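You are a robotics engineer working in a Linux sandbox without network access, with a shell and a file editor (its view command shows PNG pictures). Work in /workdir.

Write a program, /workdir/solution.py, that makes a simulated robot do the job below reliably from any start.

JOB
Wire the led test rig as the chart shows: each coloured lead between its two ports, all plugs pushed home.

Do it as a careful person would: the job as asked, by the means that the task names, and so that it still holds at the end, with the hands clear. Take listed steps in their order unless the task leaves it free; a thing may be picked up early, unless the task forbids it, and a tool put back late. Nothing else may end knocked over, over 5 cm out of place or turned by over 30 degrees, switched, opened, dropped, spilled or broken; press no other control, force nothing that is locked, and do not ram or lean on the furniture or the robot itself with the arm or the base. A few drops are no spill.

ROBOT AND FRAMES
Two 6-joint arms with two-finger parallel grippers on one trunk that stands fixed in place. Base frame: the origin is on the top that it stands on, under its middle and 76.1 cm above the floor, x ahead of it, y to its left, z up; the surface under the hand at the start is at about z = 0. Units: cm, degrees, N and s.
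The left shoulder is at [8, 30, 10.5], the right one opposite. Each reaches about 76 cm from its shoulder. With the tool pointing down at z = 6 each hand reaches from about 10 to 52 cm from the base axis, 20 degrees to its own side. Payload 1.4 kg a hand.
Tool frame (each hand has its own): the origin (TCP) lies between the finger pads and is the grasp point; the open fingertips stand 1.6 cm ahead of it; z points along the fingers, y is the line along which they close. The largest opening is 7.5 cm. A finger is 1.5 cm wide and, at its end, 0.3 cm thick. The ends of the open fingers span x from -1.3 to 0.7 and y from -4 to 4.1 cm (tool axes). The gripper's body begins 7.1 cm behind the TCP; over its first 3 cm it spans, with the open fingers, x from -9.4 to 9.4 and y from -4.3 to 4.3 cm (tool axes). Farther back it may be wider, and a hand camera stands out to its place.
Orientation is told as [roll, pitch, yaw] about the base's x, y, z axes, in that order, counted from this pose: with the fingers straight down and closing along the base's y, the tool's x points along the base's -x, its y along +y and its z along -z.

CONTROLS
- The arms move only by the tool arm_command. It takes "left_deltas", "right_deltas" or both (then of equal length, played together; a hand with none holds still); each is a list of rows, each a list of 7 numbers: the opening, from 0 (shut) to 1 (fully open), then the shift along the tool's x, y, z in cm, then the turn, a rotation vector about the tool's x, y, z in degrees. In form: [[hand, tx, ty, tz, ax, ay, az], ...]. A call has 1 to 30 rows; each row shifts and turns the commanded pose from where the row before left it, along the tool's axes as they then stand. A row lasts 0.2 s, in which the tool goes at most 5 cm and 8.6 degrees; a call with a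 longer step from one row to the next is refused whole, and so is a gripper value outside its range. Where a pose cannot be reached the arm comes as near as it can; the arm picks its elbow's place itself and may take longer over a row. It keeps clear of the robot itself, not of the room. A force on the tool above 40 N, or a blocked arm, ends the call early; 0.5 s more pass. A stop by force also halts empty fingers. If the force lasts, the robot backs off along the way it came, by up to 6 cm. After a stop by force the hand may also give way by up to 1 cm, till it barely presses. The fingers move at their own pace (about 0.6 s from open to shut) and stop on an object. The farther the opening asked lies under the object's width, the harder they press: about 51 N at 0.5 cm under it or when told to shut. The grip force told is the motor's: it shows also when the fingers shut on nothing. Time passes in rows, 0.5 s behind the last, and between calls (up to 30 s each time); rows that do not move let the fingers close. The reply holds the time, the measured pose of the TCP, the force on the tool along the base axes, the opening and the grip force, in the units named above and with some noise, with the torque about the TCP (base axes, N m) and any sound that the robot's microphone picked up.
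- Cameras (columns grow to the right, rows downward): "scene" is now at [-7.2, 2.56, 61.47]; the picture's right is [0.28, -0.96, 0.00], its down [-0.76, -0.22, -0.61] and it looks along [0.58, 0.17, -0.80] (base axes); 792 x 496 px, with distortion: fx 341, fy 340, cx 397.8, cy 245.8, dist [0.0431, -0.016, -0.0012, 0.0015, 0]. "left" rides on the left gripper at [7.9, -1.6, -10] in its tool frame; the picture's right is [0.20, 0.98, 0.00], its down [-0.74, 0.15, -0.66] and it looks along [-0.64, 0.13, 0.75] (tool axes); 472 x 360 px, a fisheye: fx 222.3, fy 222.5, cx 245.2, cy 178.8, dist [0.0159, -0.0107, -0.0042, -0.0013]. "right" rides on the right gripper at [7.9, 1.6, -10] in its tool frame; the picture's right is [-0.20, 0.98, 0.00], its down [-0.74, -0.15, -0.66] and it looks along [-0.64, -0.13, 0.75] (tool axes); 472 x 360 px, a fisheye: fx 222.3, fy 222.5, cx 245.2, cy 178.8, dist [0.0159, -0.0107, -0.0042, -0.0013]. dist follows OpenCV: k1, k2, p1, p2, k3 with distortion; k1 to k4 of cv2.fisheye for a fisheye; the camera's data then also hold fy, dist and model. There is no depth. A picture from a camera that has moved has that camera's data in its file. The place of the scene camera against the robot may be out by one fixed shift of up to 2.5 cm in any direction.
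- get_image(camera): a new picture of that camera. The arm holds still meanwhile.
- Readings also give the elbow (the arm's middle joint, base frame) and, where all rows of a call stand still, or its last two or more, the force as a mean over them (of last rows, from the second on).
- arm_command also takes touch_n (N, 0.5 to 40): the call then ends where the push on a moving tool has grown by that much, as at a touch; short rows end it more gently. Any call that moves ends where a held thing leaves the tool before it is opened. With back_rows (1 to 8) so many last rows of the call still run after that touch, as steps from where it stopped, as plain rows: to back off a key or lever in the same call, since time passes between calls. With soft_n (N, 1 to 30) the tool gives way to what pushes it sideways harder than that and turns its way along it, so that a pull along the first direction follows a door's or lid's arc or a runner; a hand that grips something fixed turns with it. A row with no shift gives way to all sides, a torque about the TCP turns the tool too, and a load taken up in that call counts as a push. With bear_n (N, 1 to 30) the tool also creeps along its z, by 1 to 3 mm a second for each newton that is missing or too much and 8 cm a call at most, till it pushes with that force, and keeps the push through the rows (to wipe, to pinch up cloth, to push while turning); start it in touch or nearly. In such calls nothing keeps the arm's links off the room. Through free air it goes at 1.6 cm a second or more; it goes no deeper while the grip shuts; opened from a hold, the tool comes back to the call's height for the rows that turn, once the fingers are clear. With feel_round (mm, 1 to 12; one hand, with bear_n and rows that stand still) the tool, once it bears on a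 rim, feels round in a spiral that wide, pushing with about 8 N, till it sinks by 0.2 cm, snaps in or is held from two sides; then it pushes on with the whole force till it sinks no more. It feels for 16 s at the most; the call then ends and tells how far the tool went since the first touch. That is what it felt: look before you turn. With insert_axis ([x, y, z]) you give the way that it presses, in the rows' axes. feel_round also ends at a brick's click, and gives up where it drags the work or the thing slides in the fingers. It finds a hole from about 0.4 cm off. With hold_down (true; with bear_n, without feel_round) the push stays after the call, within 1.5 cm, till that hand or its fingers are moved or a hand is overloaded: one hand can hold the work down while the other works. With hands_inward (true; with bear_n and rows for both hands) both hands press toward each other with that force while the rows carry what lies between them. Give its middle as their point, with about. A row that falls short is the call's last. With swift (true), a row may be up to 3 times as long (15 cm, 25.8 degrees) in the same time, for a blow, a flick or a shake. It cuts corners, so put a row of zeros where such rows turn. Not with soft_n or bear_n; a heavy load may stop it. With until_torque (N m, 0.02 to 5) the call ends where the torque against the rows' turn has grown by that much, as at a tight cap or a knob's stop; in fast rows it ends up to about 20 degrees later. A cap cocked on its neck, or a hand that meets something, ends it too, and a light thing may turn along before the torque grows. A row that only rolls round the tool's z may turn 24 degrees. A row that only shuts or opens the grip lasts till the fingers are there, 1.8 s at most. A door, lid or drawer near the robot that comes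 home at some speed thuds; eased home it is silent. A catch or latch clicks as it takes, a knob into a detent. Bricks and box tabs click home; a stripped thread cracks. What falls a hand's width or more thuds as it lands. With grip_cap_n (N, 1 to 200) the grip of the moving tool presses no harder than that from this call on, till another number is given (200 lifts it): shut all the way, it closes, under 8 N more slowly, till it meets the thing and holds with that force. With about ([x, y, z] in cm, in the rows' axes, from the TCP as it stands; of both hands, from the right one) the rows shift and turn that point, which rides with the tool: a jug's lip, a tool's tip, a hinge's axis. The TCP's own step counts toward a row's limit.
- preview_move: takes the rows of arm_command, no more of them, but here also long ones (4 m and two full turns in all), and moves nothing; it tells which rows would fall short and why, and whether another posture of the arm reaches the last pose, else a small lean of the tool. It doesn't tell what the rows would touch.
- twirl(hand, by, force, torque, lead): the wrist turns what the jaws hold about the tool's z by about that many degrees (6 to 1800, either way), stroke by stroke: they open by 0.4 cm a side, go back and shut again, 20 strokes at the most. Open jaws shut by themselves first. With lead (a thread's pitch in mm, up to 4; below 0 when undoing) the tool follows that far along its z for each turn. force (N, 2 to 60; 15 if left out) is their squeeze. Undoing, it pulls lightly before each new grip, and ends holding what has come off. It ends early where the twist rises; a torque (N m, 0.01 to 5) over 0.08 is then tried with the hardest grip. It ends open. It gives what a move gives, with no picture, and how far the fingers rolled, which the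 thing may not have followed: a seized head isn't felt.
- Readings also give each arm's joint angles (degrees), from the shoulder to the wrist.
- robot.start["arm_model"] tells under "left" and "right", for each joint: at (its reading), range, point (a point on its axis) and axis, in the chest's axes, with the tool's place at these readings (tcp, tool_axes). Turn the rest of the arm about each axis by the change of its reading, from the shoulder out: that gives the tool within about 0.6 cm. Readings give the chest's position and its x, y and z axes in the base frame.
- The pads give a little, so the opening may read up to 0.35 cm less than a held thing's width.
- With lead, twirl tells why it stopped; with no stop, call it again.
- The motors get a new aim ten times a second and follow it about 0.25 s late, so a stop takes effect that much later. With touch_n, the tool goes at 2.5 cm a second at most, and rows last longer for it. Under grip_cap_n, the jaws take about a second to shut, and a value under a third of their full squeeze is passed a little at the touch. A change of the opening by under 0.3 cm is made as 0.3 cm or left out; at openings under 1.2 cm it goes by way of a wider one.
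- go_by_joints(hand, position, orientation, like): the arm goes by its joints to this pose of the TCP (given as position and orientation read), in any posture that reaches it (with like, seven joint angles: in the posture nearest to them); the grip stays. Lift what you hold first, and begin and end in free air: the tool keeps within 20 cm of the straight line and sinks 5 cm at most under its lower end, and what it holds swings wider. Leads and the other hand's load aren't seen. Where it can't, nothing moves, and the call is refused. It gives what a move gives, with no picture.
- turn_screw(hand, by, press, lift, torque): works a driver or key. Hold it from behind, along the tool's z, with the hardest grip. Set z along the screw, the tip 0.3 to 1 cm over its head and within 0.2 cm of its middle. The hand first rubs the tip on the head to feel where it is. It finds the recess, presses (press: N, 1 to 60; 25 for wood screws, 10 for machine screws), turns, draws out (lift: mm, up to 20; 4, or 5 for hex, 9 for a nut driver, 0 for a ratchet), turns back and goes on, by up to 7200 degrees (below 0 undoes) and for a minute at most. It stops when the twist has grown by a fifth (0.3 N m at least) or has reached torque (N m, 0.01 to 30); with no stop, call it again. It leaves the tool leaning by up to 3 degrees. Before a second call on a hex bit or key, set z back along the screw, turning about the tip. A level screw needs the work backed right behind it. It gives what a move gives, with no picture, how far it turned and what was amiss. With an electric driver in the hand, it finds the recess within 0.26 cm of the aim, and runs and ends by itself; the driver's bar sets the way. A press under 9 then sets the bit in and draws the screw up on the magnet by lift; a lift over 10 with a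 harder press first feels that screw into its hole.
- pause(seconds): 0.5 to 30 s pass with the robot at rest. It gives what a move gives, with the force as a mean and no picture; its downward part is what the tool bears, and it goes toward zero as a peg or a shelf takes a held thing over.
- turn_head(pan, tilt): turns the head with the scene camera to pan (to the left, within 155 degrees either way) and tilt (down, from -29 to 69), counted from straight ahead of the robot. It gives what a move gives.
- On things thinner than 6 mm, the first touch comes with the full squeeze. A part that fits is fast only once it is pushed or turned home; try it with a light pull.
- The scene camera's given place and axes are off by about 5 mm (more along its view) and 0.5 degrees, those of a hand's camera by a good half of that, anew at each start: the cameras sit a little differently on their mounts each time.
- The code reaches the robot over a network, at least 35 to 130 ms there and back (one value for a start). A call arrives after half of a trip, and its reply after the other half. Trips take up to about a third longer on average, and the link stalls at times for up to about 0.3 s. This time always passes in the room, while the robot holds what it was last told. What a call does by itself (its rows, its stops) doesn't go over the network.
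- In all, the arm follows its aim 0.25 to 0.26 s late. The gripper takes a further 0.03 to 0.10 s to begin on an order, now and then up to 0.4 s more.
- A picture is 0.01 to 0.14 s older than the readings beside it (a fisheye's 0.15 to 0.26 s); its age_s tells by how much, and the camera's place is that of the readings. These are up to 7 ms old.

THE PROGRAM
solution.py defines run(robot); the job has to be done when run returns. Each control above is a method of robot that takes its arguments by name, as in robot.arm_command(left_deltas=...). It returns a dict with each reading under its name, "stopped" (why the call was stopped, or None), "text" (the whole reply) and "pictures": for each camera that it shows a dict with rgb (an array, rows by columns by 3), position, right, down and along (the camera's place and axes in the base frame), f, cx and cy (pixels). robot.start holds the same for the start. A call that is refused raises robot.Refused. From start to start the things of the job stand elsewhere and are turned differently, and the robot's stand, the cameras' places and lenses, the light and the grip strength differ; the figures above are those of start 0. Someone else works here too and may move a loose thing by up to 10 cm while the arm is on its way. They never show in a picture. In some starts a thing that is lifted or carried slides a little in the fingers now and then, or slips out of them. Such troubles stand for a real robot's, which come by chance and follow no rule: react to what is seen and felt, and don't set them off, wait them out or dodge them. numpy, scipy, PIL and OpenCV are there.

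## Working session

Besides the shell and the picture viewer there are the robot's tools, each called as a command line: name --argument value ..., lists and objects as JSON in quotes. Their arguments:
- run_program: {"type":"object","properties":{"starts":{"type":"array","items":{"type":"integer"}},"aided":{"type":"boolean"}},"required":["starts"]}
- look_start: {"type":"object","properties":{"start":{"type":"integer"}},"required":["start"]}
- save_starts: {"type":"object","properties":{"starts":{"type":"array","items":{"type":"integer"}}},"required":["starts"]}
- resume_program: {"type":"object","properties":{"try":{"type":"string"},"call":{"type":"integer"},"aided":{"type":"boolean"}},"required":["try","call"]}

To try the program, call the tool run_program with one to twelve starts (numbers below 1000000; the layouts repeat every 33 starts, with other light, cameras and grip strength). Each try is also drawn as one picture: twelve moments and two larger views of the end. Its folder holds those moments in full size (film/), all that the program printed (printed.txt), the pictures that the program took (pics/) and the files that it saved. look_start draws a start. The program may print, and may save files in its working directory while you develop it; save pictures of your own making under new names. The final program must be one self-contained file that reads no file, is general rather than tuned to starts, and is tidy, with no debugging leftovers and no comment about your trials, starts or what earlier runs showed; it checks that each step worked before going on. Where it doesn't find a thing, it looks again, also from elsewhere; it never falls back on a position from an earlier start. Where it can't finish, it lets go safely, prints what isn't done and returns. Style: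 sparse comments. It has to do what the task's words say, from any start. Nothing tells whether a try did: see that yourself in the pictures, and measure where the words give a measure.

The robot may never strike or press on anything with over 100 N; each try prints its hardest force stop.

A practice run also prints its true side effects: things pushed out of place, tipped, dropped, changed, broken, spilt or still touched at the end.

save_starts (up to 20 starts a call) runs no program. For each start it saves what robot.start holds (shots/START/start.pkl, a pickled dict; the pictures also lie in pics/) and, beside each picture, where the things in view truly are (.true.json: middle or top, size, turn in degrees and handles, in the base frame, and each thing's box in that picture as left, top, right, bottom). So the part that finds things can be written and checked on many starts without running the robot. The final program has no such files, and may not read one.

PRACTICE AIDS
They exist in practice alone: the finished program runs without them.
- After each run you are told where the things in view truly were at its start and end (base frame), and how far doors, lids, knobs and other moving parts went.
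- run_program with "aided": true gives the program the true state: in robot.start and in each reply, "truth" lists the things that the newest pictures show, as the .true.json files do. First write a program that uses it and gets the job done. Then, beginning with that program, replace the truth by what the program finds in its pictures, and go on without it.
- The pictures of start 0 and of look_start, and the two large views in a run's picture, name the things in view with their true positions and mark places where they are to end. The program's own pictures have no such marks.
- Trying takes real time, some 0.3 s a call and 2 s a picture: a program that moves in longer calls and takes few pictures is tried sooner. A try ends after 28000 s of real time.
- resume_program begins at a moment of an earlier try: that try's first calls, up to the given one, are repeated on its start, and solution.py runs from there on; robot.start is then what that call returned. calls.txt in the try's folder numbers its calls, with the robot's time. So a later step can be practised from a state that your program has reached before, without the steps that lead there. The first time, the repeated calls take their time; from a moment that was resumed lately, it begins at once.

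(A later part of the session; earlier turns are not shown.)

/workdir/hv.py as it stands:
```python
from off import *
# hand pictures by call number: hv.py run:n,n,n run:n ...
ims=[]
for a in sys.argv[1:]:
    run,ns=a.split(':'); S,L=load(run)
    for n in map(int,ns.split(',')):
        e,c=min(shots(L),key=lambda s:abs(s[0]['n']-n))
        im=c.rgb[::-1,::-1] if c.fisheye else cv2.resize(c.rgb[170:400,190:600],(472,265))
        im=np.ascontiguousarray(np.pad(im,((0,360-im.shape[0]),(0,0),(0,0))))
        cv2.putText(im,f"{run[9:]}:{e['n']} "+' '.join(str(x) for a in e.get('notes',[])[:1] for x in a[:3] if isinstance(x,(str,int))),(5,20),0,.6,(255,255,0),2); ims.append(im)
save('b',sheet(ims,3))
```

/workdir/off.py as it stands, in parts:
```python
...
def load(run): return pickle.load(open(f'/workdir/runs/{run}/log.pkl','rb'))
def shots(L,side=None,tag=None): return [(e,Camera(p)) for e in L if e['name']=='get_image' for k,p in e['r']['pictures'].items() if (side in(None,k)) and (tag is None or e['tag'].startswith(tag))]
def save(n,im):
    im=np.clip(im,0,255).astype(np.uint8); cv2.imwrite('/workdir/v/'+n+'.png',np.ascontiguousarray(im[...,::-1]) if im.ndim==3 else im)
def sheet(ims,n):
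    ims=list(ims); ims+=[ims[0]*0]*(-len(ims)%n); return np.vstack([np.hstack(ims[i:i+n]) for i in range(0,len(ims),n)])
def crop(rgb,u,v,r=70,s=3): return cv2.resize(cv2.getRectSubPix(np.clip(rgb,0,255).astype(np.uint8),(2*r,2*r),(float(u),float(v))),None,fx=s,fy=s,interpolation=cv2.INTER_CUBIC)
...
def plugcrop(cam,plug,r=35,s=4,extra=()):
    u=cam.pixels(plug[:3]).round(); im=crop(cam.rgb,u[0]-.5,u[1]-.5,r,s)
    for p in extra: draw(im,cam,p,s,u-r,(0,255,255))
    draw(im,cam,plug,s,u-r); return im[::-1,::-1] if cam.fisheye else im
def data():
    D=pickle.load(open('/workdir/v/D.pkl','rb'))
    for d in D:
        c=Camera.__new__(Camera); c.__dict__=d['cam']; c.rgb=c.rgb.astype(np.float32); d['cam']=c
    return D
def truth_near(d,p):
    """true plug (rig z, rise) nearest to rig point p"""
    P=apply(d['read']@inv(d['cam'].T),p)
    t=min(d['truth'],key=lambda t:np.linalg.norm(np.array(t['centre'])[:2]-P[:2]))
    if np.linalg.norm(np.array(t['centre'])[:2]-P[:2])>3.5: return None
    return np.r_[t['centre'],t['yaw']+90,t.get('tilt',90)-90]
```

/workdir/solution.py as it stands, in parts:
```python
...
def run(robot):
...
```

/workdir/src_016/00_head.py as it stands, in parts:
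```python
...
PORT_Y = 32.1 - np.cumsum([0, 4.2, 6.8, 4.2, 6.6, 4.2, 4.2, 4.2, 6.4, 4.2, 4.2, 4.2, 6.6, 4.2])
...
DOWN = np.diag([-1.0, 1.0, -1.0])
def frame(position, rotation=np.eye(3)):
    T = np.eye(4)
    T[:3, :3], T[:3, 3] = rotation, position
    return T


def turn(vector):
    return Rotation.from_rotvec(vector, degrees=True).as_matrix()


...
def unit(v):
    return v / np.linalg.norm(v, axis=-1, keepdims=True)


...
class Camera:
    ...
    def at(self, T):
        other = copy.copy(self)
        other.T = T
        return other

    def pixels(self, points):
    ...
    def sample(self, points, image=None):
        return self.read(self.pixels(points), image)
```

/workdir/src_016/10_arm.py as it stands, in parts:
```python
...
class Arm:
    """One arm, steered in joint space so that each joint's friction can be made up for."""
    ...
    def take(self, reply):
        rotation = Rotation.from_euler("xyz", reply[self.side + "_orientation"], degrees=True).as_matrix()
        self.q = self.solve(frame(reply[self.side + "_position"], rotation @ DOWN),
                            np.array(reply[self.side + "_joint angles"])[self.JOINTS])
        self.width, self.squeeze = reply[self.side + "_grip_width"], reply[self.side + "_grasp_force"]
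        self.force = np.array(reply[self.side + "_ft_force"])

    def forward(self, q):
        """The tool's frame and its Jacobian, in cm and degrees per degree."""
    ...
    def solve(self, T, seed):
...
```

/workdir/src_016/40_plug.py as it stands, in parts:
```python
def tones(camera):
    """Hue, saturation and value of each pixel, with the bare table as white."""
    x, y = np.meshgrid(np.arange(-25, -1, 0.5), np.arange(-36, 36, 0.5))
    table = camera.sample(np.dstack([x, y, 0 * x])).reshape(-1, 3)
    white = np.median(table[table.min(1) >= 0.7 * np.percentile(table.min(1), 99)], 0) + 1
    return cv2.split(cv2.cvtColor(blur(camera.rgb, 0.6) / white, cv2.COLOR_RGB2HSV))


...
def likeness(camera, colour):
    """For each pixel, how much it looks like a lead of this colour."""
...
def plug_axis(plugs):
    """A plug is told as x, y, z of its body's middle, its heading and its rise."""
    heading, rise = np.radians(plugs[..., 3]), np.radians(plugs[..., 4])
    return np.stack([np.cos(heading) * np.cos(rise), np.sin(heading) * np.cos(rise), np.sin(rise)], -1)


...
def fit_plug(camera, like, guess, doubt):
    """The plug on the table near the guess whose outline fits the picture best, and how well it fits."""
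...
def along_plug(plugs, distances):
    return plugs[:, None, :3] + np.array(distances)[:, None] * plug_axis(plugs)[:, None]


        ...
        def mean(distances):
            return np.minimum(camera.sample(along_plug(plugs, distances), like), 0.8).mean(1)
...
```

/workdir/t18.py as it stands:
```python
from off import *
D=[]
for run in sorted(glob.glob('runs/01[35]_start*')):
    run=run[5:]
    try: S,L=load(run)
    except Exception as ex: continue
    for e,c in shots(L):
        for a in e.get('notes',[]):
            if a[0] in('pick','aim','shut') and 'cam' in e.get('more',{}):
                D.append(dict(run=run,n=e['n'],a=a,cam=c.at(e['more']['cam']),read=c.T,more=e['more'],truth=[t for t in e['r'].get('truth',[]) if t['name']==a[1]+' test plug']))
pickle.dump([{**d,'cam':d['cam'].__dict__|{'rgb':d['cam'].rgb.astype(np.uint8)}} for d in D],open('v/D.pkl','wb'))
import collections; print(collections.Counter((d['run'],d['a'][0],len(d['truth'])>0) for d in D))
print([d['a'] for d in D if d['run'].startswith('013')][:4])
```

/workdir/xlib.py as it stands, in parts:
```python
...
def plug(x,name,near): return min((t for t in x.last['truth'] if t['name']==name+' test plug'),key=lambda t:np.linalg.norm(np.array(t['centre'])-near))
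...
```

```bash
cd /workdir; cat > a11.py <<'E'
from off import *
import re
def nums(t): return np.array([float(x) for x in re.findall(r'-?\d+\.?\d*',t)])
R=[]
for f in sorted(sum([glob.glob(f'runs/{r}*/notes.txt') for r in sys.argv[1].split(',')],[])):
    rows=[]
    for l in open(f):
        w=l.split()
        if w[2]=='wire': k=0
        if w[2] in('aim','swept','eased') and 'None' not in l:
            br=[nums(b) for b in re.findall(r'\[(.*?)\]',l)]; rows.append((w[2],int(w[0]),w[3],int(w[4]),br,k)); k+=w[2]=='swept'
    off=np.median([r[4][2][1]-PORT_Y[r[3]] for r in rows if r[0]=='eased' and r[4][2][0]>43])
    off=round(off*2)/2 if abs(round(off*2)/2-off)<.11 else off
    for a,b in zip(rows,rows[1:]):
        if a[0]=='aim' and b[0]=='swept':
            def tip(r):
                t=r[4][2]; return t[:3]+3*plug_axis(np.array([0,0,0,t[3],t[4]-90]))-[45,PORT_Y[r[3]]+off,4]
            ta,tb=tip(a),tip(b)
            R.append((f.split('/')[1],a[1],a[2],a[3],a[5],ta,a[4][0],a[4][2][3],a[4][2][4]-90,tb,b[4][0],b[4][3]))
ok=np.array([r[9][0]>.15 for r in R]); print(len(R),ok.mean())
E=np.array([r[5]-r[6] for r in R]); lev=np.array([abs(r[8])<3 for r in R]); print('true-est',np.median(E[lev],0),E[lev].std(0))
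for o in (1,0):
    print('in' if o else 'out')
    for r,k in zip(R,ok):
        if k==o and (not o or len(sys.argv)>2): print(r[0][9:],r[1],r[2][:3],r[3],'k',r[4],'true',r[5].round(1),'est',r[6].round(1),'yaw %d rise %d'%r[7:9],'->',r[9].round(1),'Fy %.0f'%r[11][1])
print('in: y,z',sorted((round(r[5][2],1),round(r[5][1],1)) for r,k in zip(R,ok) if k)[::3])
E
python3 a11.py 016 | sed 's/  */ /g;s/np.float64//g' | cut -c1-700
```

```text
97 0.5773195876288659
true-est [0.09 0.01 0.03] [0.18 0.06 0.07]
in
out
0 247 ora 4 k 0 true [-0.5 -0. 0.4] est [-0.8 0. 0.3] yaw 0 rise 1 -> [-0. -0.4 -0.8] Fy 1
0 442 blu 10 k 0 true [-0.9 0.1 0.4] est [-0.9 0.1 0.3] yaw 0 rise 1 -> [-0. -0.2 0.2] Fy 7
0 478 yel 6 k 0 true [-0.9 -0.1 0.6] est [-1. -0. 0.4] yaw 0 rise 5 -> [-0. 0.6 0.3] Fy -7
0 489 yel 6 k 1 true [-0.8 -0.9 -0. ] est [-1. -0.8 -0.3] yaw -1 rise 5 -> [-0. -0.1 0.4] Fy -8
0 502 yel 6 k 2 true [-0.8 0.8 0.9] est [-0.9 0.8 0.7] yaw 0 rise 5 -> [-0. 1.2 0.8] Fy -6
0 513 yel 6 k 3 true [-0.5 -0.4 1. ] est [-0.6 -0.3 0.8] yaw -1 rise 6 -> [-0. -0.3 0.7] Fy -8
0 580 bla 5 k 1 true [-0.3 -0.2 0.3] est [-0.7 -0.1 0.2] yaw -3 rise 6 -> [ 0.1 -0.2 0.1] Fy 4
0 599 bla 5 k 3 true [-0.6 -0.5 1.5] est [-0.7 -0.2 0.7] yaw -9 rise 17 -> [-0. -0.9 -0. ] Fy 3
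13 211 ora 3 k 0 true [-0. 0.4 0.1] est [-0.6 0.3 -0.1] yaw 0 rise 1 -> [-0. 0.3 -1.7] Fy 1
13 224 ora 3 k 1 true [-0.1 0.1 -0.1] est [-0.7 0.1 -0.2] yaw 0 rise 0 -> [-0. 0.7 -1.8] Fy 0
13 237 ora 3 k 2 true [-0.2 0.3 0.2] est [-0.8 0.3 0.1] yaw 0 rise 0 -> [-0. 0.5 -1.4] Fy -0
13 250 ora 3 k 3 true [-0.1 -0.2 0.2] est [-0.6 -0.2 0.2] yaw 0 rise 0 -> [-0. -0.1 -0.2] Fy 3
13 280 ora 3 k 0 true [-0.5 0.1 0.3] est [-0.6 -0. 0.3] yaw 1 rise 0 -> [-0. -0.3 -0.8] Fy 1
13 289 ora 3 k 1 true [-0.8 -0. 0.1] est [-0.9 0. 0.1] yaw 0 rise -1 -> [-0. -0.4 -1. ] Fy 0
13 325 ora 4 k 0 true [-0.8 0.1 0.4] est [-0.8 0.1 0.4] yaw 0 rise 1 -> [-0. -0.6 -0.7] Fy 2
13 363 blu 7 k 0 true [-0.7 0.1 0.2] est [-0.9 0. 0. ] yaw 0 rise 4 -> [-0. -0.8 -0.3] Fy 4
13 422 yel 9 k 0 true [-0.3 -0.3 0.5] est [-0.3 -0.3 0.4] yaw 0 rise 0 -> [-0. -0.2 -0.6] Fy -2
13 431 yel 9 k 1 true [-0.7 -0. 0.3] est [-0.8 0. 0.3] yaw 0 rise 0 -> [-0. -0.3 -0.5] Fy -2
13 482 yel 6 k 0 true [-0.8 -0.1 0.4] est [-1. -0.1 0.3] yaw 0 rise 4 -> [-0. 0.3 -0.1] Fy -6
13 495 yel 6 k 1 true [-0.6 -0.3 0.4] est [-0.8 -0.2 0.1] yaw -1 rise 5 -> [-0. 0.5 -0.1] Fy -6
13 510 yel 6 k 2 true [-0.7 -0.1 0.9] est [-1. 0. 0.6] yaw -1 rise 5 -> [-0. 0.6 0.3] Fy -6
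13 521 yel 6 k 3 true [-0.6 -0.8 0.4] est [-0.8 -0.7 0.2] yaw -1 rise 4 -> [-0. -0.1 0.3] Fy -6
18 345 red 2 k 0 true [-0.5 0. 0.3] est [-0.7 -0. 0.4] yaw 0 rise -1 -> [-0. 0.3 -0.9] Fy -0
18 353 red 2 k 1 true [-0.5 -0.1 0. ] est [-0.7 -0.1 0.2] yaw 0 rise -1 -> [-0. -0.2 -1.2] Fy -1
18 419 ora 4 k 0 true [-0.8 0.1 0.4] est [-0.8 0. 0.3] yaw 0 rise 1 -> [-0. -0.4 -0.3] Fy 1
18 482 bla 1 k 0 true [-0.7 0.1 0.3] est [-0.8 0. 0.3] yaw 0 rise 0 -> [ 0.1 -0. -0.1] Fy 2
30 388 red 2 k 0 true [-0.4 -0.1 0.4] est [-0.7 -0. 0.4] yaw -1 rise 1 -> [-0. 0.2 -1.1] Fy 0
30 495 ora 3 k 0 true [-0.6 -0.1 0.5] est [-0.6 0.1 0.4] yaw -1 rise 2 -> [-0. -0.2 -0.6] Fy 1
30 505 ora 3 k 1 true [-0.8 -0. 0.3] est [-0.8 0.1 0.2] yaw 0 rise 2 -> [-0. -0.4 -0.6] Fy 2
30 517 ora 3 k 2 true [-0.9 0.2 0.8] est [-0.8 0.2 0.7] yaw 0 rise 2 -> [-0. -0.3 -0.3] Fy 2
30 528 ora 3 k 3 true [-0.9 -0. 0.7] est [-0.8 0. 0.6] yaw 0 rise 2 -> [-0. -0.4 -0.2] Fy 1
30 558 ora 3 k 0 true [-0.9 -0. 0.4] est [-0.9 0.1 0.4] yaw 0 rise 1 -> [-0. -0.5 -0.6] Fy 1
30 620 bla 5 k 0 true [-0.5 0.2 0.5] est [-0.8 0.1 0.4] yaw 0 rise 1 -> [-0. -0.1 -0.7] Fy 4
30 630 bla 5 k 1 true [-0.7 0.1 0.2] est [-1. 0. 0.2] yaw 0 rise 1 -> [-0. -0.4 -0.6] Fy 4
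7 220 ora 4 k 0 true [-0.5 0.2 0.1] est [-0.6 0.2 0.1] yaw 0 rise 0 -> [-0. 0.6 -0.8] Fy 3
7 233 ora 4 k 1 true [-0.3 -0.1 0.3] est [-0.4 -0.1 0.3] yaw -1 rise 0 -> [-0. 0.8 -0.9] Fy 3
7 246 ora 4 k 2 true [-0.5 0. 0.3] est [-0.6 0.1 0.3] yaw -1 rise -1 -> [-0. 0.7 -0.2] Fy 3
7 399 ora 3 k 0 true [-0.8 0.1 0.4] est [-0.9 -0. 0.3] yaw 1 rise 0 -> [-0. -0.6 -0.7] Fy 2
7 457 yel 9 k 0 true [-0.3 -0.6 1.3] est [-0.6 -0.1 0.4] yaw -10 rise 18 -> [-0. -1. -0.1] Fy -1
7 468 yel 9 k 1 true [-0.4 -0.5 1.2] est [-0.6 0.1 0.2] yaw -10 rise 18 -> [-0. -0.9 -0.2] Fy 0
7 484 yel 9 k 3 true [-0.5 -0.7 1.7] est [-0.7 -0.1 0.7] yaw -11 rise 18 -> [-0. -0.7 0.6] Fy -1
in: y,z [((0.0), (0.1)), ((0.3), (-0.1)), ((0.3), (-0.0)), ((0.3), (-0.0)), ((0.3), (0.1)), ((0.4), (-0.1)), ((0.4), (-0.1)), ((0.4), (0.0)), ((0.4), (-0.0)), ((0.4), (-0.0)), ((0.4), (0.2)), ((0.5), (-0.0)), ((0.5), (0.0)), ((0.5), (0.0)), ((0.5), (0.1)), ((0.6), (-0.2)), ((0.6), (-0.0)), ((0.7), (0.4)), ((1.3), (-0.4))]
```

```bash
cd /workdir; f(){ echo $1; awk -v a=$2 -v b=$3 '$1>=a&&$1<=b' runs/$1/notes.txt | grep -E " (swept|push|lead|eased|shut|press)" | awk '{$2="";print}' | sed 's/  */ /g;s/stopped in row//;s/(.* hand): the arm was//;s/; the commanded pose is now the measured one//;s/true None//' | cut -c1-130 | awk '/ lead /{sub(/^[0-9]+ lead/,""); printf "%s", $0; next}{printf "\n%s", $0}'; echo; }; f 016_start13 545 578; f 016_start30 100 132; f 016_start7 30 66
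```

```text
016_start13

547 swept yellow 6 [ 0.4 -0.06 -0.07] [ 0.94 -1.84] true [42.3 5.3 4. 1. 89. ] F [-5.7 -6. -0.2] 16
548 push6 yellow 6 [ 1.08 -0.21 -0.06] [ 0. -0.77] true [42.8 5.4 4. 1. 90. ] F [-8.1 0.3 1.8] 16 None False
549 push12 yellow 6 [ 1.5 -0.31 -0.03] [-0.67 0.21] true [43.1 5.4 4. 0. 91. ] F [-13.4 0.7 5.5] 16 None False
550 push17 yellow 6 [ 1.67 -0.41 0.02] [-1.03 0.52] true [43.2 5.4 4. 0. 91. ] F [-19.7 0.1 5.3] 16 None False
551 push22 yellow 6 [ 1.8 -0.55 0.08] [-1.3 0.82] true [43.2 5.4 4. 0. 91. ] F [-22.6 3.6 5.7] 16 None False
552 push27 yellow 6 [ 1.93 -0.64 0.12] [-1.67 0.92] true [43.2 5.4 4. 0. 91. ] F [-26.4 1.6 2.5] 16 None False
553 push32 yellow 6 [ 1.37 -0.13 0.04] [-0.2 0.41] true [43.2 5.4 4. 0. 91. ] F [-2.5 1.1 -0.2] 16  2  blocked False
554 eased yellow 6 [ 1.25 -0.09 -0.04] [-0.07 0.22] true [43.2 5.4 4. 0. 91. ] F [-3.1 -0.4 -0.4] 16
558 press yellow 6
567 shut [ 0.39 0. -0.92 -0. -0.85] 1.16 None
568 push6 yellow 6 [1.5 0.49 0.11] [-0.15 0.16] true [43.1 5.4 4. 0. 90. ] F [-14.4 4.2 2.4] 15 None False
569 push12 yellow 6 [1.71 0.65 0.18] [0.11 0.26] true [43.2 5.4 4. 0. 90. ] F [-19.3 5.5 1.4] 15 None False
570 push17 yellow 6 [1.85 0.8 0.25] [0.27 0.45] true [43.2 5.4 4. 0. 90. ] F [-25.1 5. 2.4] 15 None False
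571 push22 yellow 6 [1.97 0.92 0.3 ] [0.49 0.66] true [43.2 5.4 4. 0. 90. ] F [-29. 6.8 2.2] 15 None False
572 push27 yellow 6 [2.09 1.06 0.38] [0.74 0.87] true [43.2 5.4 4. 0. 90. ] F [-35. 6. 2.7] 15 None False
573 push32 yellow 6 [1.43 0.32 0.13] [-0.4 -0.46] true [43.2 5.4 4. -1. 90. ] F [ 0.3 -2.3 -1.1] 15  2  blocked False
574 eased yellow 6 [1.35 0.33 0.09] [-0.43 -0.56] true [43.2 5.4 4. -1. 90. ] F [-2.5 -1.7 0.3] 15
016_start30

102 swept green 12 [-0.1 -0.07 -0.44] [-0.2 -3.47]  F [-10.7 0. 4.5] 11
103 push6 green 12 [ 0.16 -0.05 -0.34] [-0.13 -2.77]  F [-15.8 0.4 9.7] 11 None False
104 push12 green 12 [ 0.45 -0.04 -0.22] [-0.14 -2.07]  F [-19.8 -0.1 9.7] 11 None False
105 push17 green 12 [ 0.58 -0.02 -0.13] [-0.06 -1.77]  F [-24. 1.2 9.3] 11 None False
106 push22 green 12 [ 0.29 -0.06 -0.32] [-0.09 -2.47]  F [ 4.3 0.9 -4.2] 11  2  blocked False
107 push27 green 12 [ 0.28 -0.04 -0.33] [-0.09 -2.37]  F [ 2.9 -0.3 -3.1] 11  7  blocked False
108 push32 green 12 [ 0.36 -0.03 -0.24] [-0.02 -1.97]  F [ 4.6 0.3 -4.4] 11  8  blocked False
109 eased green 12 [ 0.25 -0.05 -0.38] [-0.12 -2.27]  F [-1.3 0.3 -1. ] 11
113 press green 12
121 shut [ 0.7 -0. -0.9 0. -0.86] 1.15 None
122 push6 green 12 [ 1.27 -0.1 0.11] [-0.28 0.3 ]  F [-14.5 0.9 3.1] 11 None False
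123 push12 green 12 [ 1.45 -0.12 0.23] [-0.15 0.49]  F [-18.1 0.4 2.2] 11 None False
124 push17 green 12 [ 1.63 -0.05 0.32] [-0.05 0.89]  F [-22. 0.3 1.8] 11 None False
125 push22 green 12 [ 1.37 -0.07 0.08] [-0.08 0.19]  F [ 1.7 0.7 -2.5] 11  2  blocked False
126 push27 green 12 [ 1.51 -0.13 0.16] [-0.12 0.49]  F [ 2.8 1.2 -3.2] 11  7  blocked False
127 push32 green 12 [ 1.52 -0.09 0.17] [-0.02 0.49]  F [ 2.7 0.9 -3.1] 11  8  blocked False
128 eased green 12 [ 1.42 -0.08 0.07] [-0.11 0.19]  F [ 0.3 -0.6 -0.6] 11
016_start7

42 swept green 8 [-0.07 0.03 -0.38] [ 1.26 -2.2 ]  F [-10.7 -0.9 2.6] 24
43 push6 green 8 [ 0.39 0.09 -0.29] [ 0.76 -1.59]  F [-16.9 -1. 4.3] 24 None False
44 push12 green 8 [ 0.48 0.13 -0.25] [ 0.45 -1.49]  F [-24.5 -1.2 5.4] 24 None False
45 push17 green 8 [ 0.56 0.15 -0.16] [ 0.37 -1.28]  F [-28.9 -0.2 5. ] 24 None False
46 push22 green 8 [ 0.62 0.15 -0.1 ] [ 0.11 -1.18]  F [-32.7 0.5 5.3] 24 None False
47 push27 green 8 [ 0.32 0.1 -0.34] [ 0.73 -1.69]  F [-11.3 -2.3 1.1] 24 None False
48 push32 green 8 [ 0.42 0.12 -0.28] [ 0.3 -1.58]  F [-17.9 -3.1 3.1] 24 None False
49 eased green 8 [-9.52 -1.22 -4.1 ] [ 6.85 -20.48]  F [5.8 1.6 5.5] 24
53 press green 8
60 shut [ 0.78 -0. -1. -0. -0.89] 0. None
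```

```bash
cd /workdir; sed -n '44,50p' runs/016_start7/calls.txt | cut -c1-260; python3 - <<'E'
from off import *
S,L=load('016_start7')
for e in L[42:49]:
    r=e['r']; print(e['n'],len(e['kw'].get('right_deltas',[])),r['t'],r.get('right_joint angles'),r.get('right_ft_force'),r.get('right_ft_torque'),r.get('heard'),[k for k in r if not k.startswith(('left','right'))])
print(S['arm_model']['right']['range'])
E
python3 hv.py 016_start13:546,567 016_start30:101,121 016_start7:41,60
```

```text
44 66.5 s arm_command
45 67.6 s arm_command
46 68.6 s arm_command
47 70.2 s arm_command
48 71.2 s arm_command
49 73.7 s arm_command
50 75.0 s arm_command
43 3 65.2 [27.3, 5.3, 0.0, 127.5, 8.6, 108.5, 21.7] [-16.9, -1.0, 4.3] [0.08, -0.09, -0.02] None ['stopped', 't', 'chest position', 'chest axes', 'head pan, tilt', 'truth', 'pictures']
44 3 66.5 [27.3, 5.3, 0.0, 127.4, 8.5, 108.5, 22.0] [-24.5, -1.2, 5.4] [0.11, -0.23, -0.11] None ['stopped', 't', 'chest position', 'chest axes', 'head pan, tilt', 'truth', 'pictures']
45 2 67.6 [27.2, 5.3, 0.0, 127.3, 8.4, 108.5, 22.2] [-28.9, -0.2, 5.0] [0.07, -0.19, -0.16] None ['stopped', 't', 'chest position', 'chest axes', 'head pan, tilt', 'truth', 'pictures']
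46 2 68.6 [27.2, 5.3, 0.0, 127.3, 8.4, 108.6, 22.4] [-32.7, 0.5, 5.3] [0.11, -0.04, -0.1] None ['stopped', 't', 'chest position', 'chest axes', 'head pan, tilt', 'truth', 'pictures']
47 2 70.2 [27.3, 5.2, 0.0, 127.5, 8.8, 108.4, 21.7] [-11.3, -2.3, 1.1] [0.01, -0.1, 0.11] None ['stopped', 't', 'chest position', 'chest axes', 'head pan, tilt', 'truth', 'pictures']
48 2 71.2 [27.2, 5.3, 0.0, 127.4, 8.7, 108.4, 22.3] [-17.9, -3.1, 3.1] [0.06, -0.17, 0.1] None ['stopped', 't', 'chest position', 'chest axes', 'head pan, tilt', 'truth', 'pictures']
49 9 73.7 [30.0, -0.1, 0.0, 131.2, 28.9, 102.9, 20.1] [5.8, 1.6, 5.5] [-0.02, -0.4, -0.05] None ['stopped', 't', 'chest position', 'chest axes', 'head pan, tilt', 'truth', 'pictures']
[[-148.0, 173.0], [-88.0, 118.0], [0.0, 0.0], [2.0, 175.0], [-88.0, 88.0], [2.0, 178.0], [-118.0, 118.0]]
```

View /workdir/v/b.png

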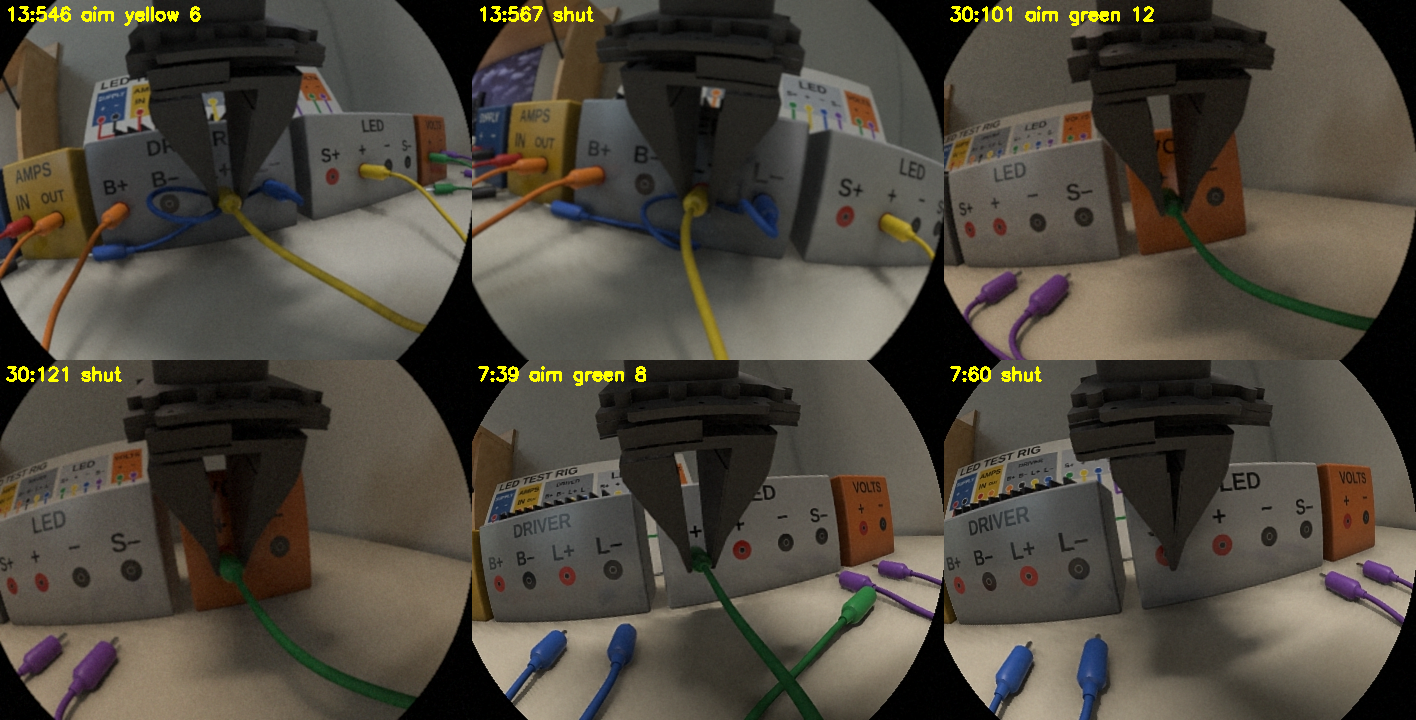

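```bash
cd /workdir; python3 - <<'E'
from off import *
S,L=load('016_start7')
open('solution.py','w').write("def run(robot):\n    r=robot.arm_command(**%r)\n    print(r['text'][:900])\n"%L[46]['kw'])
E
```

```text
(no output)
```

resume_program --try "016_start7" --call 46 --aided true

```text
start 7: the program ran to its end; ended at 70 s after 1 calls; force stops 0; side effects: rg green lead b is still touched; picture: runs/017_start7/film.png
truly, at the start (base frame, cm): black test lead middle [29.6, 23.1, 0.3]; black test plug middle [39.9, 25.8, 0.6], turned -87.0 degrees; black test plug middle [40.1, 21.2, 0.6], turned -87.0 degrees; red test lead middle [24.4, 6.8, 0.3]; red test plug middle [31.2, 14.7, 0.6], turned -59.0 degrees; red test plug middle [34.1, 11.1, 0.6], turned -54.0 degrees; orange test lead middle [22.5, 3.1, 0.4]; orange test plug middle [32.8, 5.2, 0.7], turned -90.0 degrees; orange test plug middle [33.0, 0.5, 0.6], turned -93.0 degrees; blue test lead middle [27.8, -7.1, 0.3]; blue test plug middle [38.0, -5.7, 0.6], turned -87.0 degrees; blue test plug middle [38.3, -10.3, 0.6], turned -87.0 degrees; yellow test lead middle [16.5, -10.2, 0.3]; yellow test plug middle [26.4, -6.5, 0.7], turned -83.0 degrees; yellow test plug middle [27.0, -11.1, 0.6], turned -83.0 degrees; green test lead middle [19.2, -22.9, 0.3]
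truly, at the end (base frame, cm): black test lead middle [29.6, 23.1, 0.3]; black test plug middle [39.9, 25.8, 0.6], turned -87.0 degrees; black test plug middle [40.1, 21.2, 0.6], turned -87.0 degrees; red test lead middle [24.4, 6.8, 0.3]; red test plug middle [31.2, 14.7, 0.6], turned -59.0 degrees; red test plug middle [34.1, 11.1, 0.6], turned -54.0 degrees; orange test lead middle [22.5, 3.1, 0.4]; orange test plug middle [32.8, 5.2, 0.7], turned -90.0 degrees; orange test plug middle [33.0, 0.5, 0.6], turned -93.0 degrees; blue test lead middle [27.8, -7.1, 0.3]; blue test plug middle [38.0, -5.7, 0.6], turned -87.0 degrees; blue test plug middle [38.3, -10.3, 0.6], turned -87.0 degrees; yellow test lead middle [16.5, -10.2, 0.3]; yellow test plug middle [26.4, -6.5, 0.7], turned -83.0 degrees; yellow test plug middle [27.0, -11.1, 0.7], turned -83.0 degrees; green test lead middle [31.7, -15.3, 1.1]
t: 70.2
left_position: [27.15, 36.18, 18.05]
left_orientation: [-0.1, -40.1, 0.3]
left_ft_force: [-0.5, 0.6, 0.6]
left_ft_torque: [0.03, 0.01, 0.0]
left_grip_width: 0.0
left_grasp_force: 38.3
left_joint angles: [-24.0, -35.8, 0.0, 122.1, 56.1, 75.0, -18.6]
left_elbow: [-6.29, 24.5, 31.89]
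right_position: [41.47, -15.88, 3.49]
right_orientation: [0.0, -42.1, -0.9]
right_ft_force: [-11.1, -4.0, 0.8]
right_ft_torque: [0.04, -0.06, 0.09]
right_grip_width: 1.15
right_grasp_force: 57.3
right_joint angles: [27.3, 5.2, 0.0, 127.5, 8.8, 108.4, 21.7]
right_elbow: [9.92, -28.01, 36.8]
right joints allow a turn about the tool's z of: [90.0, -140.0]
chest position: [0.0, -0.01, 10.49]
chest axes: [[1.0, 0.0, 0.0], [0.0, 1.0, 0.0], [0.0, 0.0, 1.0]]
head pan, tilt: [0.0, 50.1]
```

```bash
cd /workdir; cat > a12.py <<'E'
from off import *
E=[]
for run in sys.argv[1:]:
    S,L=load(run); rb=types.SimpleNamespace(start=S); arms={s:Arm(rb,s) for s in('left','right')}; cmd={s:arms[s].pose for s in arms}; prev={s:0 for s in arms}
    for e in L:
        r,kw=e['r'],e['kw']
        if e['name']=='go_by_joints':
            cmd[kw['hand']]=frame(kw['position'],Rotation.from_euler('xyz',kw['orientation'],degrees=True).as_matrix()@DOWN)
        if e['name']!='arm_command': continue
        for s,a in arms.items():
            if s+'_deltas' not in kw: continue
            for row in kw[s+'_deltas']: cmd[s]=cmd[s]@frame(row[1:4],turn(row[4:]))
            a.take(r)
            if r['stopped']: cmd[s]=a.pose
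            aim=a.solve(cmd[s],a.q); T,J=a.forward(a.q)
            tau=np.degrees(J[:3].T@a.force)/100+J[3:].T@np.array(r[s+'_ft_torque'])
            seen=-np.degrees(tau/a.STIFFNESS); d=aim-a.q-seen; E.append(np.r_[d,aim-a.q])
            big=np.abs(d).max()>4
            if big and not prev[s] or (run=='016_start7' and 43<=e['n']<=49): print(run,e['n'],s,'lead',(aim-a.q).round(1),'seen',seen.round(1),'cm %.1f'%np.linalg.norm(cmd[s][:3,3]-T[:3,3]),str(r['stopped'])[:50])
            prev[s]=big
E=np.array(E); k=np.abs(E[:,6:]).max(1)<3; print(np.median(E[k,:6],0),1.48*np.median(np.abs(E[k,:6]-np.median(E[k,:6],0)),0))
k=(np.abs(E[:,6:]).max(1)>8)&(np.abs(E[:,:6]).max(1)<4); print([np.polyfit(E[k,6+j],E[k,6+j]-E[k,j],1).round(2) for j in range(6)])
E
python3 a12.py 016_start7 016_start0 016_start30 | head -40
```

```text
016_start7 9 left lead [-0.4 -0.3  0.7 -1.6 -1.2 -0.8] seen [-0.3  0.3  0.9  3.7  0.9 -0.7] cm 0.3 None
016_start7 15 right lead [-0.5 -0.9  1.3 -1.2 -1.8 -1.4] seen [-0.2  0.5  1.   4.   0.9 -0.6] cm 0.3 None
016_start7 42 right lead [-1.3  2.1 -2.2 -1.3 -0.4 -0.9] seen [-0.8  0.3 -1.6 -9.1  1.4 -0.2] cm 1.6 None
016_start7 43 right lead [ -1.7   1.7  -2.6 -10.9   3.2  -0.5] seen [ -1.4   0.4  -2.6 -15.2   3.7  -0.1] cm 6.1 None
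016_start7 44 right lead [ -2.3   1.2  -3.8 -17.7   5.2  -0.9] seen [ -2.1   0.5  -3.8 -21.8   5.2  -0.5] cm 10.1 None
016_start7 45 right lead [ -2.7   1.   -4.9 -23.2   7.   -1. ] seen [ -2.8   0.2  -4.8 -26.5   7.2  -0.7] cm 13.4 None
016_start7 46 right lead [ -3.2   0.7  -5.9 -28.9   8.6  -1.3] seen [ -3.4   0.   -5.5 -30.6   9.6  -0.8] cm 16.7 None
016_start7 47 right lead [ -3.8   0.6  -7.4 -35.   10.4  -0.6] seen [ -0.6  -0.2  -2.3 -12.1   1.5   1. ] cm 20.3 None
016_start7 48 right lead [ -4.3   0.3  -8.3 -40.7  12.1  -1.2] seen [ -1.1   0.1  -3.3 -17.8   2.5   1.1] cm 23.5 None
016_start7 49 right lead [ -2.8   5.4  -3.9 -20.1   5.5   2.2] seen [ 0.3  1.7  2.8 11.3 -3.1 -0.4] cm 10.0 None
016_start7 63 right lead [-0.  -0.4 -1.3  1.6 -1.1 -1.3] seen [-0.2 -0.3 -0.7 -2.4  0.6 -0.3] cm 0.8 None
016_start7 84 right lead [ 0.8  2.3 -1.5 -2.3  0.8  1. ] seen [ 0.3  1.  -1.1 -9.1  0.2  0.3] cm 1.5 None
016_start7 104 right lead [-0.1  1.1 -1.5  1.1 -1.   0.2] seen [-0.  -0.5 -1.1 -4.6 -0.2  0.1] cm 0.4 None
016_start7 109 right lead [-0.5  2.1 -1.9 -0.8 -1.  -0.8] seen [-0.4  0.5 -1.1 -8.1  1.3 -0.6] cm 1.2 None
016_start7 123 right lead [-0.3  0.   0.6 -1.4 -0.9 -0.6] seen [-0.4  0.2  0.7  2.7  2.1 -1.1] cm 0.3 None
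016_start7 130 right lead [ 0.   0.6 -1.2  1.3  0.9 -0. ] seen [-0.4 -0.6 -1.3 -5.2  1.5 -0.3] cm 0.3 None
016_start7 135 right lead [ 0.7  1.  -1.9 -0.8  0.9  0.9] seen [ 0.3 -0.4 -1.6 -7.4 -1.   0.6] cm 1.5 None
016_start7 144 right lead [ 0.5  1.6 -1.7 -0.9  1.2  0.6] seen [ 0.1  0.5 -1.3 -8.1  0.4  0.3] cm 1.2 None
016_start7 146 right lead [  0.7   0.7  -3.9 -18.4   0.   -1. ] seen [  0.2  -0.2  -4.2 -23.3   0.3  -0.3] cm 10.7 None
016_start7 163 right lead [ 0.4  1.4 -3.1 -9.6  0.5 -0. ] seen [  0.1  -0.2  -3.  -17.    0.   -0.1] cm 5.9 None
016_start7 172 right lead [-0.5  0.9 -2.3  2.7 -0.9 -1.7] seen [-0.2 -0.4 -0.7 -2.   0.9 -0.8] cm 0.7 None
016_start7 186 right lead [-0.7  0.9 -1.1  0.3 -1.1 -1.1] seen [-0.4 -0.3 -1.  -4.8  1.4 -0.6] cm 0.4 None
016_start7 191 right lead [-0.7  1.7 -1.3 -1.7 -0.9 -1.1] seen [-0.3  0.6 -1.1 -8.1  0.8 -0.6] cm 1.2 None
016_start7 213 left lead [ 0.8  0.6 -1.1  2.2 -1.5 -0.2] seen [ 0.4 -0.5 -1.2 -5.8 -0.9  0.4] cm 1.0 None
016_start7 223 left lead [-0.3  0.8 -1.5 -1.4 -0.  -0.3] seen [ -0.7  -0.3  -1.8 -10.1   1.8   0.1] cm 1.3 None
016_start7 236 left lead [-0.4  1.2 -1.9 -1.1  1.5 -0. ] seen [-1.  -0.1 -1.7 -9.9  2.4  0.2] cm 1.5 None
016_start7 249 left lead [-0.4  1.1 -1.5 -1.5  1.4 -0.1] seen [ -0.8  -0.1  -1.7 -10.5   2.    0.4] cm 1.4 None
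016_start7 260 left lead [-0.   1.  -1.6  2.5 -1.9 -1.8] seen [-0.2 -0.4 -1.  -3.4  0.3 -0.6] cm 0.6 None
016_start7 276 left lead [-0.1  0.7 -1.1 -1.4 -0.6 -0.5] seen [ 0.1 -0.4 -1.2 -6.  -0.4  0. ] cm 1.2 None
016_start7 284 left lead [-0.5  1.8 -1.6 -3.6 -0.8 -0.6] seen [-0.1  0.8 -1.3 -9.5 -0.6  0. ] cm 2.1 None
016_start7 315 left lead [-0.8  1.7 -1.2 -1.1 -0.9 -0.8] seen [-0.3  0.4 -1.2 -8.1  0.2  0.1] cm 1.0 None
016_start7 336 left lead [-0.   1.2 -1.2 -1.4 -0.9 -0.4] seen [ 0.2 -0.4 -1.1 -6.2 -0.8  0.7] cm 1.1 None
016_start7 341 left lead [ -3.7   0.9  -3.8 -16.6  11.2   0.3] seen [ -3.6  -0.9  -3.9 -23.6  10.    0.8] cm 10.6 None
016_start7 345 left lead [-0.3  1.5 -2.2  1.7 -1.4 -1.4] seen [-0.2 -0.2 -0.9 -4.5  0.5 -0.6] cm 0.6 None
016_start7 367 left lead [-0.6  1.9 -1.6 -1.  -0.9 -0.7] seen [-0.1  0.5 -1.1 -7.5 -0.3 -0.3] cm 1.1 None
016_start7 392 left lead [-0.5  1.  -1.1  1.6 -1.  -0.7] seen [ 0.2 -0.3 -0.9 -4.3 -0.6  0.1] cm 0.4 None
016_start7 400 left lead [-1.   1.4 -2.1 -2.7  0.5 -0.8] seen [ -0.7  -0.2  -1.9 -10.4   1.7   0. ] cm 2.3 None
016_start7 408 left lead [-1.   1.9 -1.6 -0.6 -0.7 -0.6] seen [-0.3  0.4 -1.3 -8.5 -0.4  0.1] cm 1.0 None
016_start7 418 left lead [ 0.2 -0.7 -0.2 -1.3 -0.2 -0.6] seen [-0.3  0.7  1.1  6.7  0.5 -1. ] cm 1.1 None
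016_start7 422 left lead [-0.4 -0.5  0.8 -1.6 -1.  -0.5] seen [-0.6  1.4  1.6  7.4  0.6 -1.3] cm 0.3 NoneTraceback (most recent call last):
  File "/workdir/a12.py", line 19, in <module>
    if big and not prev[s] or (run=='016_start7' and 43<=e['n']<=49): print(run,e['n'],s,'lead',(aim-a.q).round(1),'seen',seen.round(1),'cm %.1f'%np.linalg.norm(cmd[s][:3,3]-T[:3,3]),str(r['stopped'])[:50])
                                                                      ~~~~~^^^^^^^^^^^^^^^^^^^^^^^^^^^^^^^^^^^^^^^^^^^^^^^^^^^^^^^^^^^^^^^^^^^^^^^^^^^^^^^^^^^^^^^^^^^^^^^^^^^^^^^^^^^^^^^^^^^^^^^^^^^^^^^^^^^
BrokenPipeError: [Errno 32] Broken pipe
```

```bash
cd /workdir
cat > t22.py <<'E'
from off import *
ims=[]
for a in sys.argv[1:]:
    run,ns=a.split(':'); S,L=load(run); sh=shots(L)
    for n in map(int,ns.split(',')):
        e,c=[s for s in sh if s[0]['n']>=n and any(x[0]=='pick' for x in s[0].get('notes',[]))][0]; m=e['more']; c=c.at(m['cam']); col=e['notes'][0][1]
        like=likeness(c,col); u=c.pixels(m['plug'][:3]).round()
        a=plugcrop(c,m['plug'],r=30,s=4); a=np.clip(a*(230/np.percentile(a[...,1],95)),0,255)
        b=crop(np.dstack([like*200]*3),u[0]-.5,u[1]-.5,30,4)[::-1,::-1]
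        ims.append(np.vstack([a,b]))
save('b',sheet(ims,6))
E
python3 t22.py 016_start4:325,381,503 016_start7:19,440 016_start18:99,269,278 016_start0:550,462 016_start13:190 016_start30:433
```

```text
(no output)
```

View /workdir/v/b.png

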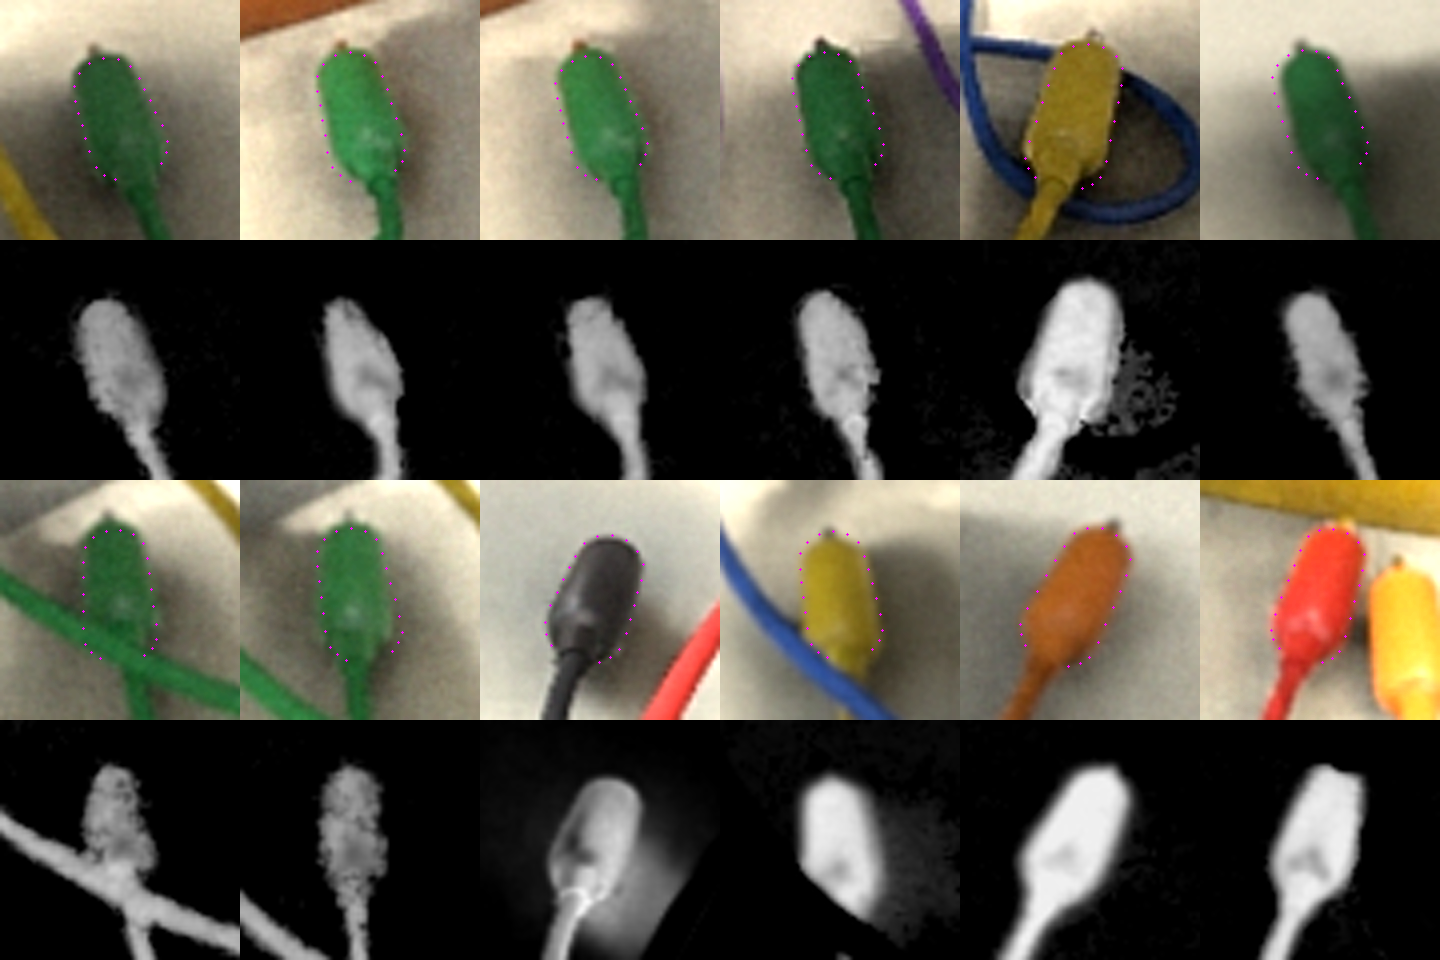

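```bash
cd /workdir; sed -i "s#runs/01\[35\]_start\*#runs/01[356]_start*#; s#if a\[0\] in('pick','aim','shut') and#if a[0] in('pick',) and#" t18.py; sed -i '$d' t18.py; python3 t18.py >/dev/null; cat > t21.py <<'E'
import off
from off import *
D=data()
W={"red": (-4, 19), "orange": (26, 15), "yellow": (52, 15), "green": (135, 50), "blue": (215, 25), "purple": (272, 28)}
def like2(camera,colour):
    if colour=='black': return likeness(camera,colour)
    hue, saturation, value = tones(camera)
    off = (hue - W[colour][0] + 180) % 360 - 180
    return np.clip(saturation * value / (value + 0.05) / 0.6, 0, 1.2) * np.exp(-(off / W[colour][1]) ** 4)
R={};seen=set()
for d in D:
    a=d['a']; c=d['cam']; plug=a[3].copy(); v=np.degrees(np.arcsin(unit(c.T[:3,3]-plug[:3])[2]))
    if v<30 or a[4]<.15: continue
    t=truth_near(d,plug[:3]) if d['truth'] else None
    if t is not None and t[2]<2: true=t[4]
    elif (d['run'],a[1]) in seen: continue
    else: true=0
    seen.add((d['run'],a[1]))
    h,s,val=tones(c); P=along_plug(plug[None],[-.5,0,.5])[0]+[0,0,.3]
    row=[(c.sample(P,h).mean()+30)%360-30,c.sample(P,s).mean(),c.sample(P,val).mean()]
    for L in (likeness,like2):
        p,cl=fit_plug(c,L(c,a[1]),plug*[1,1,0,1,0],np.array([.5,.5,0,3,8])); row+=[p[4]-true,cl]
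    R.setdefault(a[1],[]).append(row)
for k,r in R.items():
    r=np.array(r); print(k,len(r),'hue',np.percentile(r[:,0],[0,50,100]).round(),'s,v',np.median(r[:,1:3],0),'old',np.percentile(r[:,3],[10,50,90]).round(1),'%.2f'%np.median(r[:,4]),'new',np.percentile(r[:,5],[10,50,90]).round(1),'%.2f'%np.median(r[:,6]))
E
python3 t21.py
```

```text
red 22 hue [ -1.   9. 329.] s,v [0.69 0.62] old [-2.3 -1.1  0.3] 0.64 new [-2.6 -1.3  0.3] 0.60
black 22 hue [223. 237. 275.] s,v [0.11 0.2 ] old [-3.7 -2.6 -0.7] 0.44 new [-3.7 -2.6 -0.7] 0.44
orange 23 hue [25. 26. 29.] s,v [0.72 0.63] old [-2.9 -0.6  0.9] 0.57 new [-2.9 -0.6  0.9] 0.57
blue 24 hue [222. 224. 225.] s,v [0.71 0.51] old [-3.  -0.7  1.9] 0.49 new [-2.9 -1.3  1.2] 0.48
yellow 25 hue [49. 51. 53.] s,v [0.74 0.5 ] old [-4.6 -0.2  1.3] 0.48 new [-5.  -0.3  1.5] 0.48
green 12 hue [135. 141. 142.] s,v [0.59 0.34] old [-8.6 -7.  -4.6] 0.41 new [-4.9 -3.7 -0.7] 0.37
purple 12 hue [154. 262. 265.] s,v [0.59 0.54] old [-5.9 -3.3 -0.8] 0.49 new [-2.5 -0.9  0.6] 0.47
```

```bash
cd /workdir; cat sv.py; cat > sv.py <<'E'
from off import *
# rectified scene views: sv.py run:n,n,n run:a-b ...  (nearest scene picture to each call number; 9999 = last)
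ims=[]
for a in sys.argv[1:]:
    run,ns=a.split(':'); S,L=load(run); sc=shots(L,'scene'); eye=[e['more']['cam'] for e,c in sc if 'cam' in e.get('more',{})][0]
    if '-' in ns: lo,hi=map(int,ns.split('-')); pick=[s for s in sc if lo<=s[0]['n']<=hi]
    else: pick=[min(sc,key=lambda s:abs(s[0]['n']-int(n))) for n in ns.split(',')]
    for e,c in pick:
        y,x=np.meshgrid(np.arange(46,-42,-.18),np.arange(9,-29,-.18)); im=c.at(eye).sample(np.dstack([x,y,0*x+.4]))
        im=np.ascontiguousarray(255*np.clip(im/np.percentile(im,97),0,1)**.8)
        t=[' '.join(str(v) for v in a[:4] if isinstance(v,(str,int,np.integer))) for a in e.get('notes',[]) if a[0] in('wire','shift','tug','press')]
        cv2.putText(im,f"{run[9:]}:{e['n']} "+' '.join(t),(5,205),0,.55,(0,0,0),2); ims.append(im)
save('b',sheet(ims,3))
E
python3 sv.py 016_start7:230-999 | head -1; python3 sv.py 016_start7:287,347,378,440,524 016_start13:343,403,447,463,532,793 016_start18:269,326,9999 016_start30:9999 016_start4:9999 016_start0:9999,550
```

```text
from off import *
# scene crops before each pick: sv.py run [first last]
S,L=load(sys.argv[1]); ims=[]
rig,_=find_rig(shots(L,'scene')[0][1])
for e,c in shots(L,'scene')[1:]:
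    u=c.pixels(apply(rig,[-9,0,0])).round().astype(int)
    im=cv2.resize(c.rgb[u[1]-75:u[1]+75,u[0]-205:u[0]+205],None,fx=1.6,fy=1.6,interpolation=cv2.INTER_CUBIC)
    cv2.putText(im,f"{e['n']} "+' '.join(str(x) for a in e.get('notes',[]) for x in a[:2] if isinstance(x,str)),(5,20),0,.6,(255,255,0),2); ims.append(im)
a,b=(int(x) for x in sys.argv[2:4]) if len(sys.argv)>2 else (0,99)
save('b',sheet(ims[a:b],2))
```

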